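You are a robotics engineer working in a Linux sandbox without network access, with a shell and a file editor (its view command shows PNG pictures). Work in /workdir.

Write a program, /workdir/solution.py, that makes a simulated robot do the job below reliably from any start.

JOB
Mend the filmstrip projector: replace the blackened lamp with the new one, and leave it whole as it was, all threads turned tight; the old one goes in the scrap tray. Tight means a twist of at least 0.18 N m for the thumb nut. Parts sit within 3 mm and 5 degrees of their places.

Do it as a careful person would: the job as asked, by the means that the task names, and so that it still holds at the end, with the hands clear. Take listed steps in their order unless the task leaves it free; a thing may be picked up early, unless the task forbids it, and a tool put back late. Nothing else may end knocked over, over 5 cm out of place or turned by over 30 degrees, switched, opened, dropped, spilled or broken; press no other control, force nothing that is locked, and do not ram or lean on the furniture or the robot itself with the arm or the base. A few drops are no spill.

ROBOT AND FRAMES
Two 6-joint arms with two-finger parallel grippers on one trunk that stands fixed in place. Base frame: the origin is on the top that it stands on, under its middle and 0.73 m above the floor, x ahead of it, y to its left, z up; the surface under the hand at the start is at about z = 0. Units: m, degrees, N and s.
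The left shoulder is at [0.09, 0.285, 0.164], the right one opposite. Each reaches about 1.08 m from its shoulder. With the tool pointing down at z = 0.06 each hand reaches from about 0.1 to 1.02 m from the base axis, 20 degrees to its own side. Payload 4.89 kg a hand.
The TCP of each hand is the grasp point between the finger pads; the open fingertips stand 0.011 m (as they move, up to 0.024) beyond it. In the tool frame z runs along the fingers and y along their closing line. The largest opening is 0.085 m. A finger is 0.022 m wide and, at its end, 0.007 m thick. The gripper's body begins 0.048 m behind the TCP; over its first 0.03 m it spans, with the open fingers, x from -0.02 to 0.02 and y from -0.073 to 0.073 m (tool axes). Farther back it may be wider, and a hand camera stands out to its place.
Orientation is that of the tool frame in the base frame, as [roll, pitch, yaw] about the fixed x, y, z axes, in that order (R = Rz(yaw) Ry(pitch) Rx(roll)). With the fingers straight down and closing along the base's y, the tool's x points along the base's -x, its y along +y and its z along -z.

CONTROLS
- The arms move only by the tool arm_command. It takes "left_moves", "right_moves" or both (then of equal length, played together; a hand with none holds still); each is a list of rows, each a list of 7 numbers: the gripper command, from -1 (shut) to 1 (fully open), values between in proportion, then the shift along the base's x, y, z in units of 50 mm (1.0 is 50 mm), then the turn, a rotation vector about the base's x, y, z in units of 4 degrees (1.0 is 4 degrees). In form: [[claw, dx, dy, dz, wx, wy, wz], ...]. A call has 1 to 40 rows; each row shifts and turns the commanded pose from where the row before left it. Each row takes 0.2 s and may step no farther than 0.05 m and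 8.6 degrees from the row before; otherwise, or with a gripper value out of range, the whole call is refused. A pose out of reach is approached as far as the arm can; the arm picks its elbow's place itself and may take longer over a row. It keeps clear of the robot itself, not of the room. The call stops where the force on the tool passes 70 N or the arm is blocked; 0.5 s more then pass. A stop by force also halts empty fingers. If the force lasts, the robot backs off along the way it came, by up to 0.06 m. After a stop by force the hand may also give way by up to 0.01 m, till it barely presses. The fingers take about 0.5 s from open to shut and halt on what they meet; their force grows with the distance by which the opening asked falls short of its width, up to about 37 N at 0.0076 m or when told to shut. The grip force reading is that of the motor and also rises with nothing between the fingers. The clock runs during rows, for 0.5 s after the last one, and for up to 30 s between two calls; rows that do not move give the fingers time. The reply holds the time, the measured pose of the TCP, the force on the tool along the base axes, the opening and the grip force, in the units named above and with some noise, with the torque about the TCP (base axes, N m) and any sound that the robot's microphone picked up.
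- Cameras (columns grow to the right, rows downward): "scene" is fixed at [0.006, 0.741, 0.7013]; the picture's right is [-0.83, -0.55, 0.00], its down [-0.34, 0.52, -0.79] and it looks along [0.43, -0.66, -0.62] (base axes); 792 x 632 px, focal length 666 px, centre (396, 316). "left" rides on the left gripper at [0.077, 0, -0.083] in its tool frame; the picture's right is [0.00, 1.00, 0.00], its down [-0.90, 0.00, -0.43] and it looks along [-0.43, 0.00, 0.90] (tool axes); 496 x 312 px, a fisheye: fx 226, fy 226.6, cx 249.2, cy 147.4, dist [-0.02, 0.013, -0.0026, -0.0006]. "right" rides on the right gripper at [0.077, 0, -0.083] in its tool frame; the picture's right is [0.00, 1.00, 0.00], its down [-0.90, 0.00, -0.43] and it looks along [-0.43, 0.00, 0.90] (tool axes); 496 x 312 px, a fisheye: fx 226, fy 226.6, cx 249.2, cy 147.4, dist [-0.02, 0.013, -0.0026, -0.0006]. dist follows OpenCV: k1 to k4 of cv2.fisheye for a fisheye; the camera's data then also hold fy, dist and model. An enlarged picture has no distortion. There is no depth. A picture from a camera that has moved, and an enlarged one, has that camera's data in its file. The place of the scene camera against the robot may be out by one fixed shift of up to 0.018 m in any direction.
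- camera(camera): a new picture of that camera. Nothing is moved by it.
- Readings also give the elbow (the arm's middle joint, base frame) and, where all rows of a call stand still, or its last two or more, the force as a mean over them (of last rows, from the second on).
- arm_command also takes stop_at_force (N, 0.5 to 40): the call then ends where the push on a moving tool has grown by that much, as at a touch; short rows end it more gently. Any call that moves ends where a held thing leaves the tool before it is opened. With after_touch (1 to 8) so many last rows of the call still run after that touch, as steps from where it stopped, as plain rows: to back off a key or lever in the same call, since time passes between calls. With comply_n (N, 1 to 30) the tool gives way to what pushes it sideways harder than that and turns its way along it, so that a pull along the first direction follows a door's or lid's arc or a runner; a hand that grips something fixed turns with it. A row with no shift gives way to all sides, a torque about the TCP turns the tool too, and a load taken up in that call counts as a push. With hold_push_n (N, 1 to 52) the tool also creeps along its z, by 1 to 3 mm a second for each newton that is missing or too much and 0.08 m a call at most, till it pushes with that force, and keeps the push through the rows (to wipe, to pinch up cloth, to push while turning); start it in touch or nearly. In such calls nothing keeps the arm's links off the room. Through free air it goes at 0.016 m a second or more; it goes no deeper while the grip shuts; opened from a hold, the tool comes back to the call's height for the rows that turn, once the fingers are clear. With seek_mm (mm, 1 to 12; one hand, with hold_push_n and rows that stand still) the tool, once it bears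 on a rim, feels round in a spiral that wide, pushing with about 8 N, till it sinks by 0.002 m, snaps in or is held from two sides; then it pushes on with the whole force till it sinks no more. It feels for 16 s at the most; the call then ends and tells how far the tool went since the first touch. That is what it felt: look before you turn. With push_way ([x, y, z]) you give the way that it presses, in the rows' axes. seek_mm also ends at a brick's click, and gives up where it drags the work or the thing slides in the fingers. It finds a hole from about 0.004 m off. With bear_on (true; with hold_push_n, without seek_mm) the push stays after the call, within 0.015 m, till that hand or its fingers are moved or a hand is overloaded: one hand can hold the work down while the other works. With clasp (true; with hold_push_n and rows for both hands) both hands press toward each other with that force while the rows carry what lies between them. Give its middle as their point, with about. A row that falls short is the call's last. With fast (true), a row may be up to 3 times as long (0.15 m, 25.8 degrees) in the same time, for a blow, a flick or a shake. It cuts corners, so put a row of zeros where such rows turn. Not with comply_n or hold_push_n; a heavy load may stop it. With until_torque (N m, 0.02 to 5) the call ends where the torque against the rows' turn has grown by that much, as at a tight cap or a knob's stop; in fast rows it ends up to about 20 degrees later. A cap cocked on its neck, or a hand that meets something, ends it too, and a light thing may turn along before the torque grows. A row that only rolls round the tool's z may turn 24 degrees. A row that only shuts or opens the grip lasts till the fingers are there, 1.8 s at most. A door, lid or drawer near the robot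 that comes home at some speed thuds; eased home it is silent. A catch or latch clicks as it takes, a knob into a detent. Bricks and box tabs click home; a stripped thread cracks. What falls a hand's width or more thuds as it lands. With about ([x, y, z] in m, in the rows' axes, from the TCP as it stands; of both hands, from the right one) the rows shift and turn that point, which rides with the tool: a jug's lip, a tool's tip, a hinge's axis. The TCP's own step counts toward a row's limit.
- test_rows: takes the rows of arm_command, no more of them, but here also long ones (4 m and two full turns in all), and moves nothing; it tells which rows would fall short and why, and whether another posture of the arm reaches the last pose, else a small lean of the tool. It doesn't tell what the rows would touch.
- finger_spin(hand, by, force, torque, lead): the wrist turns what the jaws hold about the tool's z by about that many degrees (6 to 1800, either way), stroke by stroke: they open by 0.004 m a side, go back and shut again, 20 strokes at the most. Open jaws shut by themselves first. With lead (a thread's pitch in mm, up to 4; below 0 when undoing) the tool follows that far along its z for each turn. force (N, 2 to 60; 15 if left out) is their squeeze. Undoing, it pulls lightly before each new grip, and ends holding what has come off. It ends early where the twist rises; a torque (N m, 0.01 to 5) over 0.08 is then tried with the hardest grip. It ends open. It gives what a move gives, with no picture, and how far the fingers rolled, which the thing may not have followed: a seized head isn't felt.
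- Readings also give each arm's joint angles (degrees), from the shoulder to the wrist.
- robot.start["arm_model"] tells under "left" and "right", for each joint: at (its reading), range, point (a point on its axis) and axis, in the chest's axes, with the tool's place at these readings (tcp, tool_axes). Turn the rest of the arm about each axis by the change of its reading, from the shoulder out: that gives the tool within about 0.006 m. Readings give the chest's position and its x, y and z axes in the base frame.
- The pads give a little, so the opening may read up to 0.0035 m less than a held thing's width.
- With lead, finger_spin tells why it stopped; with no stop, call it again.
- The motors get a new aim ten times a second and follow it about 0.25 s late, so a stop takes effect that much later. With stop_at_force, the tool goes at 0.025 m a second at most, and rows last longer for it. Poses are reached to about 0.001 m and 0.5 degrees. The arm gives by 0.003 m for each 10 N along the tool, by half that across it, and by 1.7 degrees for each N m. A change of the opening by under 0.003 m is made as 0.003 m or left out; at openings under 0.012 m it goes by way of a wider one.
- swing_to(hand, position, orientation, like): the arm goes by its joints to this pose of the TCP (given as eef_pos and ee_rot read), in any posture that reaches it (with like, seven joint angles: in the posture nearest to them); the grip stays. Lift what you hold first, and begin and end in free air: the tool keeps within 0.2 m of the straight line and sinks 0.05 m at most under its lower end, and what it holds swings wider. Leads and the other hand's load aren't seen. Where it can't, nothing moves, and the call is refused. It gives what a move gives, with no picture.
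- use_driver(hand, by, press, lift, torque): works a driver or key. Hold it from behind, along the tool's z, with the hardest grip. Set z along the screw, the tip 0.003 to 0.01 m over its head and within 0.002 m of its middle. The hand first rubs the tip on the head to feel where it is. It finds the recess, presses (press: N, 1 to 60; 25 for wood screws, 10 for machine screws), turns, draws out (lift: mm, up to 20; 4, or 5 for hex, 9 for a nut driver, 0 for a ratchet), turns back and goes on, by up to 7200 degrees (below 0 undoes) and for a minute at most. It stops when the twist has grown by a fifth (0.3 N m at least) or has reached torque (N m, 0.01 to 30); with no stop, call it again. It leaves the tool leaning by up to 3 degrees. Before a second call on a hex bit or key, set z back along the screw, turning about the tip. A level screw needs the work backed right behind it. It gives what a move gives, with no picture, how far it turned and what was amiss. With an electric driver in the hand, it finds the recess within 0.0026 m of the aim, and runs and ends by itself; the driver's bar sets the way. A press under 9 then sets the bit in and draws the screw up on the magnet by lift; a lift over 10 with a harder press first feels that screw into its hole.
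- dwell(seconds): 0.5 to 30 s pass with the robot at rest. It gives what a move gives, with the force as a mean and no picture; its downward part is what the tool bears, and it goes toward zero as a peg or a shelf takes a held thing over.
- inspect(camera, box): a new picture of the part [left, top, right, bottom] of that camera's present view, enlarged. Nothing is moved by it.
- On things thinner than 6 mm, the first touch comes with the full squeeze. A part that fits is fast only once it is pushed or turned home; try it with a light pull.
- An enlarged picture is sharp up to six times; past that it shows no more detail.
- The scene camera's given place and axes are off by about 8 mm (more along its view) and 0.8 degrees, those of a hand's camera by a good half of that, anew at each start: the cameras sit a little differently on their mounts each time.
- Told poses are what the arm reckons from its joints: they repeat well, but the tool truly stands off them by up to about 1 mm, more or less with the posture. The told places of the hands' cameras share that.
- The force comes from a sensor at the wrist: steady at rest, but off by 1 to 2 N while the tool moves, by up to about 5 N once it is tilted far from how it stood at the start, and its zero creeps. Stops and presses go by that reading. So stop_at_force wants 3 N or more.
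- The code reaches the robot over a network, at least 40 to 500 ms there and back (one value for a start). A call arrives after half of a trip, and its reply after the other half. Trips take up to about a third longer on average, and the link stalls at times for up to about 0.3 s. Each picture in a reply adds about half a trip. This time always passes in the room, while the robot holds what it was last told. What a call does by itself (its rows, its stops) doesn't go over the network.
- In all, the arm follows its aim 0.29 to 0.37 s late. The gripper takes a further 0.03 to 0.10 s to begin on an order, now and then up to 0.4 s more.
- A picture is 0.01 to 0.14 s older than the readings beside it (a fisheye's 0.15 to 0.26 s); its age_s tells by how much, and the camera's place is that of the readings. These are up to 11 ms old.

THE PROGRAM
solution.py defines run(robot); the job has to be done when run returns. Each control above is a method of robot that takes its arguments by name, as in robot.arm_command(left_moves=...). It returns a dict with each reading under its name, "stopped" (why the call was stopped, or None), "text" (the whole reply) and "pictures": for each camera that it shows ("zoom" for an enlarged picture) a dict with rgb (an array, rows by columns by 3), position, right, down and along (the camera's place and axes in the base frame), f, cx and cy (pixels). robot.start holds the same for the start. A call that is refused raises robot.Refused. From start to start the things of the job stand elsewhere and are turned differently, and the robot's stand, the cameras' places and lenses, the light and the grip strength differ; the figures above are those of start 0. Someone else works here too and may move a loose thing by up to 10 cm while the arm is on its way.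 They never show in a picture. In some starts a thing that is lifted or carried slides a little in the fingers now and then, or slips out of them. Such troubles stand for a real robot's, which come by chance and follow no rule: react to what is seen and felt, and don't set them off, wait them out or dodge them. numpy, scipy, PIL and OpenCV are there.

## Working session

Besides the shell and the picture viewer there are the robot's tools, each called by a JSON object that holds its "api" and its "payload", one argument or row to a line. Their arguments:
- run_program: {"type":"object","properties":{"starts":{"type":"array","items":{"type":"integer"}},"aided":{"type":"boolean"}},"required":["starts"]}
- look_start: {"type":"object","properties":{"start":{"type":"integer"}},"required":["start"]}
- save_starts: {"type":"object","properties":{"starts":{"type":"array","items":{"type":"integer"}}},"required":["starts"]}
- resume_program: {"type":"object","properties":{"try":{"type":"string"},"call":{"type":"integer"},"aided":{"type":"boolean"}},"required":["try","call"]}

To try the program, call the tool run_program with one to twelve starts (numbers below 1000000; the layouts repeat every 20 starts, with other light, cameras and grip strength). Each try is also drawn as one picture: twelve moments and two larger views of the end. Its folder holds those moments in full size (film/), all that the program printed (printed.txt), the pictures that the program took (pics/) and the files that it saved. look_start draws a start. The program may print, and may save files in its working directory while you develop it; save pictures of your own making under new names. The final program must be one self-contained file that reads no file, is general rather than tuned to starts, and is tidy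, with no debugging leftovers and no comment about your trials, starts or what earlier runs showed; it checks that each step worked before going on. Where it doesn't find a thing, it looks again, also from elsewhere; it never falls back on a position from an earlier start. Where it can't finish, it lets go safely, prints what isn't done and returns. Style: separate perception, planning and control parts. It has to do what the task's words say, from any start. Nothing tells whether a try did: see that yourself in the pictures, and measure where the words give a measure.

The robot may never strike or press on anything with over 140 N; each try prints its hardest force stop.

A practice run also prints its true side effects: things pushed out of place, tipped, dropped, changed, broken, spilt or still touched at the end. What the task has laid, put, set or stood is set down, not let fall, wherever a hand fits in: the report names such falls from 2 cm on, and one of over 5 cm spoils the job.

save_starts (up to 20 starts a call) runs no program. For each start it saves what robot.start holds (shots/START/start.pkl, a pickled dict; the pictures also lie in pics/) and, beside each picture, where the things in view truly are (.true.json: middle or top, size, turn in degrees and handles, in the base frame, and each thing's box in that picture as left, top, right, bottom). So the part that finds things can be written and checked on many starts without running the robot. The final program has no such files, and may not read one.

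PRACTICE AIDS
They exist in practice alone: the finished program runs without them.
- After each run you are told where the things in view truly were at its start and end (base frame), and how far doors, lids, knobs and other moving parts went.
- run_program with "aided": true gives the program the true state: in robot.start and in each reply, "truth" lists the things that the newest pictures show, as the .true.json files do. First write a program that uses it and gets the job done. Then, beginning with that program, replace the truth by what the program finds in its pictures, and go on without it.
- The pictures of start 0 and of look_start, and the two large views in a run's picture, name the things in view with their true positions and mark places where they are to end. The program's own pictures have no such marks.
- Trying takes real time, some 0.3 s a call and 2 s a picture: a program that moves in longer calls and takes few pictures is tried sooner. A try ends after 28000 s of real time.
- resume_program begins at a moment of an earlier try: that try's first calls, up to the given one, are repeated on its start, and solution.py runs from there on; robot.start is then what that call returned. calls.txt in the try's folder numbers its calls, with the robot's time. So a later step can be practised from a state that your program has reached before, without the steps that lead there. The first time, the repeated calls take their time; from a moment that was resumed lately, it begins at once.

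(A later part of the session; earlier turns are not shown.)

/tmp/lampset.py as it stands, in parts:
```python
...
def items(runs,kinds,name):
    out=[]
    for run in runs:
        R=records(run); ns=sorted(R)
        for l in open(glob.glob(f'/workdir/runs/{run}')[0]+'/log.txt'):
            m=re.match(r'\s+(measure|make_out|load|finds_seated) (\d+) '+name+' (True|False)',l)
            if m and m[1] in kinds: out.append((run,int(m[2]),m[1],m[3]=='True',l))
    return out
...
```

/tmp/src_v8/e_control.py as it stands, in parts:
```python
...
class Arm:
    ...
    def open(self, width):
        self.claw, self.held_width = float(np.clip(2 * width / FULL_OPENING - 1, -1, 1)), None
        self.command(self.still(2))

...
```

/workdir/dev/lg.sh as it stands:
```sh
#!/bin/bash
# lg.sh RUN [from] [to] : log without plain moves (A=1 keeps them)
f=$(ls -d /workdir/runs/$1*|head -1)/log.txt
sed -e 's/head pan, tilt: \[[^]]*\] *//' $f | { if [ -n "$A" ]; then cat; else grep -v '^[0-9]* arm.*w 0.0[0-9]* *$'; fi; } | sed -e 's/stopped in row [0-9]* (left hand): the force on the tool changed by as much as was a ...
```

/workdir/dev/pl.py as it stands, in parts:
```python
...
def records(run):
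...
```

```bash
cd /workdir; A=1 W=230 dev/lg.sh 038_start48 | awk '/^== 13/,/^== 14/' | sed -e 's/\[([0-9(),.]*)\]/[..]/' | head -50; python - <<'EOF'
exec(open('/workdir/dev/pl.py').read())
for run in ('038_start48','038_start43'):
    last=None
    for n,r in records(run).items():
        for t in r['truth'] or []:
            if 'leaflet' in t['name'] and (t['centre'],t['yaw'])!=last: last=(t['centre'],t['yaw']); print(run,n,last)
EOF
```

```text
== 13 fit the clamp bar after call 481 cpu 93
483 arm 1294.5 l [0.2544,-0.3878,0.1189] [179.9,0.3,179.6] F [-0.2,0.0,2.3] w 0.062  
   make_out 484 clamp bar False [..]  0.4s
486 arm 1302.8 l [0.2546,-0.388,0.1197] [-180.0,-0.1,0.0] F [0.4,0.4,0.9] w 0.062  
   make_out 487 clamp bar False [..]  0.5s
!! FAIL Lost the clamp bar could not be seen in place ['install','take_upright','take','reach_for','examine']
488 arm 1305.9 l [0.2546,-0.388,0.1198] [-180.0,-0.1,0.0] F [0.7,0.4,0.9] w 0.0739  
490 arm 1313.9 l [0.3697,0.0012,0.36] [179.8,-19.9,-179.7] F [-0.2,-1.3,0.6] w 0.0739  
493 arm 1317.5 l [0.3697,0.0001,0.3601] [-179.6,-19.9,179.6] F [0.4,-1.5,1.0] w 0.0739  
   find clamp bar False [(495,107,0.09),(495,180,0.12),(495,0,0.18),(496,107,0.1),(496,180,0.18),(496,0,0.16),(497,107,0.13),(497,180,0.12),(497,0,0.13),(498,107,0.14),(498,180,0.12),(498,0,0.15),(499,180,0.14),(499,0,0.12),(499,1
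   find clamp bar False [(501,107,0.11),(501,180,0.12),(501,0,0.18),(502,107,0.05),(502,0,0.09),(502,180,0.07),(503,107,0.11),(503,180,0.17),(503,0,0.18),(504,107,0.11),(504,0,0.14),(504,180,0.13),(505,107,0.05),(505,0,0.08),(505,
508 arm 1336.6 l [0.3706,0.0001,0.3601] [179.8,-19.9,-179.7] F [0.1,-1.6,0.6] w 0.0739  
   find clamp bar False [(510,107,0.13),(510,180,0.15),(510,0,0.18),(511,180,0.2),(511,107,0.12),(511,0,0.2),(512,107,0.11),(512,0,0.16),(512,180,0.13),(513,107,0.13),(513,180,0.12),(513,0,0.12),(514,107,0.14),(514,0,0.13),(514,18
   find clamp bar False [(516,107,0.06),(516,180,0.06),(516,0,0.1),(517,107,0.1),(517,180,0.13),(517,0,0.19),(518,180,0.17),(518,107,0.11),(518,0,0.15),(519,107,0.12),(519,0,0.15),(519,180,0.13),(520,107,0.12),(520,180,0.11),(520,
523 arm 1357.3 l [0.3695,-0.1802,0.36] [-179.9,-20.4,-179.9] F [-0.1,-0.8,0.7] w 0.0739  
   find clamp bar False [(525,107,0.16),(525,180,0.14),(525,0,0.12),(526,0,0.08),(526,107,0.1),(526,180,0.09),(527,107,0.16),(527,0,0.14),(527,180,0.19),(528,0,0.16),(528,107,0.18),(528,180,0.1),(529,180,0.09),(529,0,0.1),(529,107
   find clamp bar False [(531,107,0.17),(531,180,0.13),(531,0,0.12),(532,0,0.09),(532,107,0.1),(532,180,0.09),(533,107,0.12),(533,180,0.06),(533,0,0.13),(534,107,0.14),(534,0,0.14),(534,180,0.19),(535,0,0.16),(535,107,0.1),(535,18
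538 arm 1379.6 l [0.37,0.2202,0.3598] [179.9,-19.9,179.7] F [-0.1,-1.5,0.6] w 0.0739  
   find clamp bar False [(540,180,0.15),(540,107,0.1),(540,0,0.17),(541,107,0.15),(541,180,0.2),(541,0,0.15),(542,180,0.14),(542,107,0.12),(542,0,0.13),(543,107,0.19),(543,180,0.19),(543,0,0.15),(544,180,0.15),(544,107,0.15),(544,
   find clamp bar False [(546,107,0.06),(546,0,0.09),(546,180,0.07),(547,107,0.06),(547,0,0.09),(547,180,0.06),(548,180,0.15),(548,107,0.09),(548,0,0.16),(549,180,0.17),(549,107,0.12),(549,0,0.15),(550,107,0.17),(550,180,0.21),(55
!! FAIL Failure the clamp bar was not found ['recover','search']
552 arm 1397.8 l [0.3701,0.2201,0.3598] [179.9,-19.9,179.7] F [-0.4,-1.5,0.3] w 0.0851  
554 arm 1401.9 l [0.3693,0.0005,0.3598] [180.0,-19.9,180.0] F [0.6,-1.0,0.7] w 0.0851  
   measure 556 first nut True sup 0.75 (215.1 54.7 0.1) yaw 34.2 tilt 0.1 moved [-0.4  0.3  0. ] ERR [-0.9 -0.2  0.1] -59.0 tilt 0 0.1s
558 arm 1406.4 l [0.3702,-0.0006,0.3597] [180.0,-19.9,-179.9] F [0.3,-0.8,1.2] w 0.0851  
   find clamp bar False [(560,107,0.11),(560,180,0.16),(560,0,0.16),(561,180,0.17),(561,107,0.09),(561,0,0.18),(562,107,0.11),(562,0,0.12),(562,180,0.11),(563,107,0.14),(563,180,0.13),(563,0,0.14),(564,0,0.12),(564,180,0.14),(564,
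   find clamp bar False [(566,180,0.16),(566,107,0.12),(566,0,0.19),(567,107,0.05),(567,0,0.09),(567,180,0.07),(568,180,0.16),(568,107,0.1),(568,0,0.17),(569,107,0.12),(569,0,0.13),(569,180,0.11),(570,107,0.15),(570,180,0.11),(570
573 arm 1425.5 l [0.3702,0.0006,0.3603] [180.0,-19.9,180.0] F [-0.2,-0.9,0.6] w 0.0851  
   find clamp bar False [(575,107,0.08),(575,180,0.14),(575,0,0.14),(576,180,0.17),(576,0,0.18),(576,107,0.14),(577,107,0.15),(577,0,0.09),(577,180,0.13),(578,107,0.13),(578,180,0.11),(578,0,0.09),(579,180,0.11),(579,0,0.12),(579,
   find clamp bar False [(581,107,0.1),(581,180,0.14),(581,0,0.18),(582,107,0.06),(582,0,0.09),(582,180,0.05),(583,107,0.12),(583,180,0.16),(583,0,0.2),(584,107,0.1),(584,0,0.13),(584,180,0.13),(585,107,0.13),(585,180,0.13),(585,0
588 arm 1446.7 l [0.3705,-0.1802,0.3598] [180.0,-19.9,180.0] F [0.7,-0.7,0.8] w 0.0851  
   find clamp bar False [(590,107,0.17),(590,180,0.13),(590,0,0.13),(591,0,0.13),(591,107,0.11),(591,180,0.09),(592,107,0.14),(592,0,0.14),(592,180,0.16),(593,0,0.12),(593,107,0.05),(593,180,0.1),(594,0,0.15),(594,107,0.15),(594,1
   find clamp bar False [(596,107,0.17),(596,180,0.13),(596,0,0.13),(597,0,0.09),(597,107,0.12),(597,180,0.17),(598,107,0.11),(598,180,0.11),(598,0,0.11),(599,107,0.17),(599,0,0.14),(599,180,0.17),(600,0,0.15),(600,107,0.18),(600,
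603 arm 1468.2 l [0.3698,0.2204,0.3601] [179.9,-20.4,-179.8] F [0.6,-1.3,1.0] w 0.0851  
   find clamp bar False [(605,180,0.16),(605,107,0.1),(605,0,0.17),(606,107,0.16),(606,180,0.23),(606,0,0.14),(607,180,0.1),(607,107,0.09),(607,0,0.13),(608,107,0.18),(608,180,0.13),(608,0,0.14),(609,180,0.19),(609,107,0.19),(609,
   find clamp bar False [(611,107,0.06),(611,0,0.06),(611,180,0.08),(612,180,0.13),(612,107,0.1),(612,0,0.16),(613,0,0.08),(613,180,0.07),(613,107,0.08),(614,107,0.09),(614,0,0.11),(614,180,0.07),(615,107,0.17),(615,180,0.24),(615
!! FAIL Failure the clamp bar was not found ['recover','search']
617 arm 1487.0 l [0.3698,0.2203,0.3601] [179.9,-20.4,-179.8] F [0.0,-1.5,0.3] w 0.0851  
619 arm 1491.1 l [0.3702,-0.0002,0.3601] [-179.9,-20.0,179.9] F [-0.3,-0.8,0.5] w 0.0851  
   measure 621 first nut True sup 0.76 (215.3 54.4 0.1) yaw 37.7 tilt 0.1 moved [ 0.2 -0.3  0. ] ERR [-0.7 -0.6  0.1] -59.0 tilt 0 0.1s
623 arm 1495.5 l [0.3703,-0.0002,0.3601] [-179.9,-20.0,179.9] F [0.0,-0.7,0.4] w 0.0851  
   find clamp bar False [(625,180,0.14),(625,107,0.1),(625,0,0.2),(626,180,0.19),(626,107,0.11),(626,0,0.19),(627,107,0.14),(627,180,0.13),(627,0,0.11),(628,107,0.14),(628,180,0.12),(628,0,0.15),(629,0,0.13),(629,180,0.13),(629,10
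   find clamp bar False [(631,180,0.17),(631,107,0.1),(631,0,0.18),(632,107,0.04),(632,0,0.1),(632,180,0.05),(633,107,0.11),(633,180,0.16),(633,0,0.18),(634,107,0.12),(634,0,0.13),(634,180,0.12),(635,107,0.14),(635,180,0.12),(635,
638 arm 1515.1 l [0.3703,-0.0002,0.3601] [-179.9,-20.0,179.9] F [0.2,-0.9,0.6] w 0.0851  
   find clamp bar False [(640,180,0.16),(640,107,0.11),(640,0,0.19),(641,107,0.11),(641,180,0.19),(641,0,0.19),(642,107,0.13),(642,180,0.14),(642,0,0.13),(643,107,0.13),(643,180,0.12),(643,0,0.14),(644,0,0.12),(644,180,0.12),(644,
   find clamp bar False [(646,107,0.04),(646,0,0.08),(646,180,0.07),(647,107,0.09),(647,180,0.17),(647,0,0.18),(648,107,0.1),(648,180,0.16),(648,0,0.17),(649,107,0.14),(649,0,0.12),(649,180,0.13),(650,107,0.05),(650,0,0.08),(650,1
653 arm 1535.7 l [0.3693,-0.1801,0.3597] [179.9,-20.0,179.9] F [0.5,0.1,0.9] w 0.0851  
   find clamp bar False [(655,107,0.17),(655,180,0.14),(655,0,0.12),(656,0,0.08),(656,107,0.13),(656,180,0.12),(657,107,0.15),(657,0,0.16),(657,180,0.16),(658,107,0.19),(658,0,0.13),(658,180,0.11),(659,0,0.14),(659,107,0.05),(659,
   find clamp bar False [(661,107,0.16),(661,180,0.14),(661,0,0.11),(662,0,0.08),(662,107,0.1),(662,180,0.1),(663,107,0.12),(663,180,0.1),(663,0,0.12),(664,107,0.14),(664,0,0.13),(664,180,0.12),(665,107,0.18),(665,0,0.13),(665,180
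668 arm 1557.5 l [0.3699,0.2205,0.3601] [179.9,-20.0,-179.9] F [0.4,-1.6,0.8] w 0.0851  
038_start48 6 ([0.563, 0.108, 0.133], -91.0)
038_start48 331 ([0.582, 0.108, 0.133], -95.0)
038_start43 6 ([0.568, 0.138, 0.133], -82.0)
038_start43 270 ([0.57, 0.138, 0.133], -83.0)
```

```bash
cd /workdir; ls; wc -l src/*; ls runs | tail -5; df -h . | tail -1
```

```text
dev
pics
runs
shots
solution.py
src
start0
  200 src/a_geometry.py
  209 src/b_models.py
  508 src/c_perception.py
  339 src/d_planning.py
  139 src/e_control.py
  493 src/f_job.py
 1888 total
038_start47
038_start48
038_start49
038_start50
038_start51
/dev/vda        252G  4.6G   77G   6% /
```

```bash
cd /workdir; cat src/a_geometry.py src/b_models.py
```

```text
"""Replace the blackened lamp of a filmstrip projector with the new one.

The left arm does the work and looks with its own camera. Lengths are in metres, angles in
degrees, and poses are 4 x 4 matrices in the base frame unless a name says otherwise.
"""
import itertools
from copy import copy
from dataclasses import dataclass
from functools import lru_cache, partial

import cv2
import numpy as np
from numpy.linalg import inv, norm
from scipy import ndimage
from scipy.optimize import least_squares
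from scipy.spatial.transform import Rotation


class Failure(Exception):
    """A step did not work."""


# ==================================================================================================
# Geometry
# ==================================================================================================

def turn(x=0.0, y=0.0, z=0.0):
    """The pose that turns by a rotation vector."""
    pose = np.eye(4)
    pose[:3, :3] = cv2.Rodrigues(np.radians([x, y, z], dtype=float))[0]
    return pose


def shift(x=0.0, y=0.0, z=0.0):
    pose = np.eye(4)
    pose[:3, 3] = x, y, z
    return pose


def place(pose):
    return pose[:3, 3]


def carry(pose, points):
    return np.asarray(points) @ pose[:3, :3].T + place(pose)


def turned(pose, rotation):
    """The pose turned about its own origin by a rotation given in the outer frame."""
    return shift(*place(pose)) @ rotation @ shift(*-place(pose)) @ pose


def rotation_between(start, end):
    return Rotation.from_matrix(end[:3, :3] @ start[:3, :3].T).as_rotvec(degrees=True)


def swing(start, end):
    """The rotation vector that takes one unit vector to another by the shortest way."""
    axis = np.cross(start, end)
    return axis / max(norm(axis), 1e-12) * np.degrees(np.arctan2(norm(axis), np.dot(start, end)))


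def unit(vectors):
    return vectors / np.maximum(norm(vectors, axis=-1, keepdims=True), 1e-12)


def heading(vector):
    return np.degrees(np.arctan2(vector[1], vector[0]))


def tilt(pose):
    return np.degrees(np.arccos(np.clip(pose[2, 2], -1, 1)))


def levelling(pose):
    """The shortest turn that sets a pose upright."""
    return turn(*swing(pose[:3, 2], (0, 0, 1)))


def grid(xs, ys, z=0.0):
    x, y = np.meshgrid(xs, ys, indexing="ij")
    return np.stack([x, y, np.full_like(x, z)], -1)


def line(start, end, step=0.001):
    """Points along a straight edge, each with the edge's direction."""
    start, end = np.asarray(start, float), np.asarray(end, float)
    count = int(np.clip(norm(end - start) / step, 2, 100))
    points = start + np.outer((np.arange(count) + 0.5) / count, end - start)
    return np.c_[points, np.tile(unit(end - start), (count, 1))]


def polygon(corners):
    return np.vstack([line(a, b) for a, b in zip(corners, np.roll(corners, -1, 0))])


def rectangle(x0, x1, y0, y1, z):
    return polygon([(x0, y0, z), (x1, y0, z), (x1, y1, z), (x0, y1, z)])


def circle(radius, z, x=0.0, y=0.0):
    angle = np.linspace(0, 2 * np.pi, int(max(24, 6000 * radius)), endpoint=False)
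    c, s = np.cos(angle), np.sin(angle)
    return np.c_[x + radius * c, y + radius * s, z + 0 * c, -s, c, 0 * c]


def moved(pose, samples):
    """Points with directions (n x 6) in the outer frame."""
    return np.c_[carry(pose, samples[:, :3]), samples[:, 3:] @ pose[:3, :3].T]


def outer_distance(gaps):
    return norm(np.maximum(gaps, 0), axis=-1) + np.minimum(gaps.max(-1), 0)


class Block:
    """A box between two corners."""

    def __init__(self, x0, x1, y0, y1, z0, z1, opaque=True):
        self.opaque = opaque
        self.low, self.high = np.array([x0, y0, z0]), np.array([x1, y1, z1])
        uprights = [line((x, y, z0), (x, y, z1)) for x in (x0, x1) for y in (y0, y1)]
        self.edges = np.vstack([rectangle(x0, x1, y0, y1, z) for z in (z0, z1)] + uprights)
        self.skin = np.empty((0, 6))
        self.points = np.vstack([self.edges[::7, :3], *itertools.product((x0, x1), (y0, y1), (z0, z1))])

    def distance(self, points):
        return outer_distance(np.maximum(self.low - points, points - self.high))


class Round:
    """A body of revolution about an upright axis, from pairs of height and radius."""

    def __init__(self, *profile, x=0.0, y=0.0, opaque=True):
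        self.opaque = opaque
        self.heights, self.radii = np.array(profile, float).T
        self.axis = np.array([x, y])
        self.edges = np.vstack([circle(r, z, x, y) for z, r in (profile[0], profile[-1])])
        self.points = np.vstack([circle(r, z, x, y)[::6, :3] for z, r in profile])
        side = [line((r0, 0, z0), (r1, 0, z1)) for (z0, r0), (z1, r1) in zip(profile, profile[1:])]
        bends = [np.r_[r, 0, z, unit(before[-1, 3:] * (1 - share) + after[0, 3:] * share)]
                 for (z, r), before, after in zip(profile[1:], side, side[1:])
                 for share in np.linspace(0, 1, 12)]
        side = np.vstack(side + bends)
        side[:, 3:] = np.cross([0, 1, 0], side[:, 3:])
        self.skin = np.vstack([moved(shift(x, y) @ turn(z=a), side) for a in range(0, 360, 5)])

    def distance(self, points):
        z = points[..., 2]
        out = norm(points[..., :2] - self.axis, axis=-1) - np.interp(z, self.heights, self.radii)
        along = np.maximum(self.heights[0] - z, z - self.heights[-1])
        return outer_distance(np.stack([out, along], -1))


class Shape:
    """Solids whose edges show in a picture, marks drawn on them, and bulk that only takes room."""

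    def __init__(self, solids=(), marks=(), bulk=()):
        self.solids = [*solids, *bulk]
        self.edges = np.vstack([np.empty((0, 6)), *(solid.edges for solid in solids), *marks])
        self.skin = np.vstack([np.empty((0, 6)), *(solid.skin for solid in solids)])
        self.points = np.vstack([solid.points for solid in self.solids])
        self.middle = np.round((self.points.min(0) + self.points.max(0)) / 2, 3)
        self.radius = norm(self.points - self.middle, axis=1).max()

    def distance(self, points, opaque=False):
        return np.min([solid.distance(points) for solid in self.solids if solid.opaque or not opaque], axis=0)

    def outline(self, eye):
        """Edges and rims as they run for an eye in the shape's frame, hidden ones included."""
        sight = unit(eye - self.skin[:, :3])
        rim = np.abs(np.sum(sight * self.skin[:, 3:], 1)) < 0.045
        rims = np.c_[self.skin[rim, :3], np.cross(sight[rim], self.skin[rim, 3:])]
        return np.vstack([self.edges, rims])


@dataclass
class Body:
    shape: Shape
    pose: np.ndarray

    @property
    def middle(self):
        return carry(self.pose, self.shape.middle)

    @property
    def points(self):
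        return carry(self.pose, self.shape.points)

    def distance(self, points, opaque=False):
        return self.shape.distance(carry(inv(self.pose), points), opaque)

    def gap(self, other, enough=0.03):
        """The distance to another body; beyond `enough` it is only a lower bound."""
        bound = norm(self.middle - other.middle) - self.shape.radius - other.shape.radius
        if bound > enough:
            return bound
        return min(self.distance(other.points).min(), other.distance(self.points).min())


# ==================================================================================================
# Models of the hand and of the things
# ==================================================================================================

FULL_OPENING = 0.085
PAD = 0.011
DOWN = turn(y=180)
CAMERA = Shape(bulk=[Block(0.050, 0.110, -0.028, 0.028, -0.135, -0.070),
                     Block(0.030, 0.080, -0.028, 0.028, -0.150, -0.110)])


def fingertip(opening):
    """How far the fingertips stand beyond the TCP."""
    return 0.0245 - 0.0135 * (opening / FULL_OPENING) ** 2.6


@lru_cache(maxsize=None)
def gripper(millimetres):
    """The gripper at an opening, in the tool frame."""
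    tip, gap = fingertip(millimetres / 1000), millimetres / 2000
    links = [(PAD, 0.008, tip - 0.020, tip), (0.013, 0.015, tip - 0.042, tip - 0.020),
             (0.020, 0.032, -0.050, tip - 0.042)]
    fingers = [Block(-x, x, *sorted((side * gap, side * (gap + thick))), z0, z1)
               for x, thick, z0, z1 in links for side in (-1, 1)]
    return Shape(bulk=fingers + [Block(-0.020, 0.020, -0.073, 0.073, -0.085, -0.048),
                                 Block(-0.039, 0.039, -0.060, 0.060, -0.180, -0.085)])


def hand(tool, opening):
    return Body(gripper(round(opening * 1000)), tool)


# Each tint tests a pixel's redness, blueness and brightness: log ratios, relative to the table's.
TINTS = {
    "table": lambda r, b, v: (r + b < 0.13) & (r > -0.2) & (r < 0.09) & (b > -0.13) & (b < 0.12),
    "blue": lambda r, b, v: (b > 0.13) & (b - r > 0.14),
    "red": lambda r, b, v: (r > 0.6) & (b > -0.3),
    "wood": lambda r, b, v: (r > 0.18) & (r < 0.5) & (b < -0.08) & (b > -0.42),
    "brass": lambda r, b, v: np.where(((b < -0.24) & (r > 0.08) & (r < 0.7)) | ((v > 0.45) & (b < 0.05)) | (v > 0.7),
                                      1.0, 0.5 * ((b < -0.05) & (r > 0.1) & (r < 0.7))),
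    "clear": lambda r, b, v: (r + b > 0.075) & (r < 0.28) & (b > -0.04) & (b - r < 0.13) & (v > -0.8),
    "black": lambda r, b, v: (r + b > 0.11) & (r < 0.45) & (b > -0.1) & (b - r < 0.16) & (v < -0.1),
}


def patch(x0, x1, y0, y1, z, columns=4, rows=4):
    return grid(np.linspace(x0, x1, columns), np.linspace(y0, y1, rows), z).reshape(-1, 3)


def rings(radius, *heights, count=8):
    angle = np.linspace(0, 2 * np.pi, count, endpoint=False)
    return np.array([(radius * np.cos(a), radius * np.sin(a), z) for z in heights for a in angle])


def border(x0, x1, y0, y1, z, count=24):
    points = rectangle(x0, x1, y0, y1, z)[:, :3]
    return points[::len(points) // count]


@dataclass
class Pinch:
    """A way to hold a part. The pads meet `height` up its axis and reach `depth` past that point."""
    height: float
    depth: float
    width: float
    opening: float
    way: tuple = None  # the closing line in the part's frame; None for any diameter
    asides: tuple = (0,)  # how far off the middle of the pads the part may be taken


@dataclass
class Kind:
    """A sort of thing. Its frame stands on the middle of its foot, with z up."""
    shape: Shape
    patches: list  # (tint, points) that tell it in a picture; "not " before a tint turns the test round
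    period: float = 0  # the turn about z after which it looks the same; 0 if it is round
    rests: tuple = ((0, 0),)  # the turns about x and y in which it can lie
    topples: tuple = ()  # turns from which it falls by itself into a more upright rest
    pinches: tuple = ()  # the first is the one with which it goes on the projector
    support: float = 0.4  # the share of its outline that has to show as edges

    def resting(self, rest):
        """The pose in which it lies on the plane z = 0, its middle over the origin."""
        pose = turn(*rest) @ shift(*-self.shape.middle)
        return shift(z=-carry(pose, self.shape.points)[:, 2].min()) @ pose


POST = 0.042
POST_TOP = 0.1505
TRAY_FLOOR = 0.004

# The projector's frame stands under the lamp, with x along the two posts and the lens toward -y.
PROJECTOR = Kind(
    Shape([Block(-0.0622, 0.0622, -0.155, 0.045, 0, 0.027),
           Block(-0.051, 0.051, -0.0255, 0.0255, 0.027, 0.0355),
           *(Round((0.036, 0.005), (0.112, 0.005), x=x) for x in (-POST, POST)),
           *(Round((0.112, 0.003), (0.1495, 0.003), (POST_TOP, 0.002), x=x) for x in (-POST, POST)),
           *(Round((0.027, 0.012), (0.0925, 0.012), x=x, y=-0.068) for x in (-0.046, 0.046)),
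           *(Round((0.0925, 0.0073), (0.1015, 0.007), x=x, y=-0.068) for x in (-0.046, 0.046))],
          bulk=[Block(-0.031, 0.031, -0.072, -0.057, 0.028, 0.107),
                Block(-0.019, 0.019, -0.150, -0.030, 0.055, 0.094),
                Round((0.036, 0.018), (0.042, 0.018)), Round((0.042, 0.011), (0.052, 0.011))]),
    [("blue", np.vstack([patch(-0.056, -0.04, -0.148, -0.1, 0.028, 2), patch(0.04, 0.056, -0.148, -0.1, 0.028, 2),
                         patch(-0.056, 0.056, 0.038, 0.038, 0.028, 8, 1)])),
     ("blue", patch(-0.026, 0.026, -0.065, -0.065, 0.105, 6, 1)),
     ("not blue", patch(-0.012, 0.012, -0.145, -0.085, 0.08, 3)),
     ("not blue", patch(-0.046, 0.046, -0.074, -0.062, 0.092, 2, 3)),
     ("not blue", border(-0.072, 0.072, -0.165, 0.055, 0.028))],
    period=360, support=0.33)

HOOD = Kind(
    Shape([Block(-0.055, 0.055, -0.029, 0.029, 0, 0.104)],
          [rectangle(x - 0.0015, x + 0.0015, -0.02, 0.02, 0.104) for x in 0.008 * np.arange(-2, 3)]),
    [("blue", border(-0.053, 0.053, -0.027, 0.027, 0.102)), ("blue", border(-0.053, 0.053, -0.027, 0.027, 0.002))],
    period=180, pinches=(Pinch(0.095, 0.010, 0.058, 0.080, (0, 1, 0)),))

# The bar's edges are rounded, so they show inside its bulk.
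BAR = Kind(
    Shape([Block(-0.05, 0.05, -0.011, 0.011, 0.0014, 0.0034), Block(-0.0176, 0.0176, -0.007, 0.007, 0.0034, 0.0152)],
          [circle(0.004, z, x) for x in (-POST, POST) for z in (0.0014, 0.0034)],
          [Block(-0.05, 0.05, -0.011, 0.011, 0, 0.0034, opaque=False),
           Block(-0.0176, 0.0176, -0.0066, 0.0066, 0.0034, 0.0166, opaque=False)]),
    [("brass", np.vstack([border(-0.048, 0.048, -0.008, 0.008, 0.002),
                          patch(-0.015, 0.015, -0.004, 0.004, 0.013, 4, 2)]))],
    period=180, rests=((0, 0), (107, 0), (180, 0)), topples=((35, 0), (135, 0)),
    pinches=(Pinch(0.012, 0.0055, 0.014, 0.034, (0, 1, 0)),
             Pinch(0.0185, 0.0055, 0.0356, 0.052, (1, 0, 0), (0, 0.003, -0.003)),
             Pinch(0.002, 0.0025, 0.022, 0.032, (0, 1, 0)),
             Pinch(0.0083, 0.005, 0.0166, 0.028, (0, 0, 1))))

CHIMNEY = Kind(
    Shape([Round((0, 0.022), (0.075, 0.022))], [circle(0.022, 0.058), circle(0.022, 0.008)]),
    [("black", np.vstack([rings(0.019, 0.061, 0.073), rings(0.008, 0.067)]))],
    rests=((0, 0), (0, 90), (0, 180)),
    pinches=(Pinch(0.068, 0.008, 0.044, 0.062), Pinch(0.0375, 0.012, 0.044, 0.062), Pinch(0.012, 0.008, 0.044, 0.062),
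             Pinch(0.0375, 0.010, 0.075, FULL_OPENING, (0, 0, 1), (0, 0.010, -0.010))))

NUT = Kind(
    Shape([Round((0.004, 0.0132), (0.014, 0.0132)), Round((0, 0.006), (0.004, 0.006))],
          [circle(0.0032, z) for z in (0, 0.014)]),
    [("brass", rings(0.011, 0.006, 0.013))],
    rests=((0, 0), (0, 90), (0, 180)), topples=((0, 15),), pinches=(Pinch(0.009, 0.006, 0.027, 0.045),))


def lamp_kind(glass):
    return Kind(
        Shape([Round((0, 0.0066), (0.0012, 0.008), (0.018, 0.008)),
               Round((0.018, 0.008), (0.0251, 0.0125), (0.0524, 0.0125), (0.0599, 0.0087), (0.0627, 0.001),
                     opaque=glass == "black")]),
        [(glass, np.vstack([rings(0.010, 0.028, 0.04, 0.052), rings(0.004, 0.058)])),
         ("brass", rings(0.005, 0.005, 0.011, 0.017))],
        rests=((0, 0), (0, 90)), support=0.35,
        pinches=(Pinch(0.041, 0.009, 0.0245, 0.039),
                 Pinch(0.0313, 0.008, 0.062, 0.078, (0, 0, 1), (0, 0.005, -0.005, 0.008, -0.008)),
                 Pinch(0.006, 0.006, 0.016, 0.028)))


TRAY = Kind(
    Shape(marks=[*(rectangle(-0.0555, 0.0555, -0.0454, 0.0454, z) for z in (0.0042, 0.0203)),
                 rectangle(-0.053, 0.053, -0.0428, 0.0428, 0.0203)],
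          bulk=[Block(-0.055, 0.055, -0.045, 0.045, 0, TRAY_FLOOR),
                *(Block(x - 0.002, x + 0.002, -0.045, 0.045, 0, 0.020) for x in (-0.053, 0.053)),
                *(Block(-0.055, 0.055, y - 0.002, y + 0.002, 0, 0.020) for y in (-0.043, 0.043))]),
    [("red", border(-0.051, 0.051, -0.041, 0.041, 0.018)), ("not red", border(-0.064, 0.064, -0.054, 0.054, 0.018))],
    period=180)

HOLDER = Kind(
    Shape([Block(-0.04, 0.04, -0.04, 0.04, 0, 0.010), Round((0.010, 0.013), (0.022, 0.013))]),
    [("wood", border(-0.037, 0.037, -0.037, 0.037, 0.010)), ("not wood", border(-0.047, 0.047, -0.047, 0.047, 0.005))],
    period=90)

LEAFLET = Kind(
    Shape([Block(0, 0.002, -0.21, 0.21, 0, 0.297)]),
    [("clear", np.array([(0, y, z) for y in np.linspace(-0.202, 0.202, 12) for z in (0.008, 0.11)])),
     ("table", patch(-0.012, -0.012, -0.2, 0.2, -0.006, 1, 12)),
     ("not clear", np.array([(0, y, z) for y in (-0.222, 0.222) for z in (0.01, 0.04, 0.07, 0.1)]))],
    period=360, rests=((0, 26.8),))

KINDS = {"projector": PROJECTOR, "leaflet": LEAFLET, "tray": TRAY, "holder": HOLDER,
         "hood": HOOD, "clamp bar": BAR, "chimney": CHIMNEY, "first nut": NUT, "second nut": NUT,
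         "old lamp": lamp_kind("black"), "new lamp": lamp_kind("clear")}


@dataclass
class Seat:
    """Where a part sits on the projector."""
    pose: np.ndarray
    entry: float  # how high over that it first meets its guide
    askew: tuple = ()  # poses in which it can hang when it has missed its guide


def hooked_poses():
    """The bar with one hole on a post. Its free end lies on the other post, or on the chimney, or hangs beside it."""
    ways = [(0.118, 0, 22, roll) for roll in (0, -12, 12)]
    ways += [(0.1115, side * yaw, 0, 0) for yaw in (10, 18, 26) for side in (-1, 1)]
    ways += [(0.135, side * yaw, -22, 0) for yaw in (12, 24) for side in (-1, 1)]
    return tuple(turn(z=end) @ shift(-POST, 0, height) @ turn(z=yaw) @ turn(y=-pitch) @ turn(x=roll) @ shift(POST)
                 for height, yaw, pitch, roll in ways for end in (0, 180))


SEATS = {"old lamp": Seat(shift(z=0.042), 0.010), "new lamp": Seat(shift(z=0.042), 0.010),
         "chimney": Seat(shift(z=0.036), 0.006), "clamp bar": Seat(shift(z=0.1115), 0.038, hooked_poses()),
         "hood": Seat(shift(z=0.030), 0.019),
         "first nut": Seat(shift(-POST, 0, 0.134), 0.016), "second nut": Seat(shift(POST, 0, 0.134), 0.016)}
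NUTS = ("first nut", "second nut")
COVERS = ("chimney", "clamp bar", "hood")
SUPPORTS = ("projector", "hood", "tray", "holder")
```

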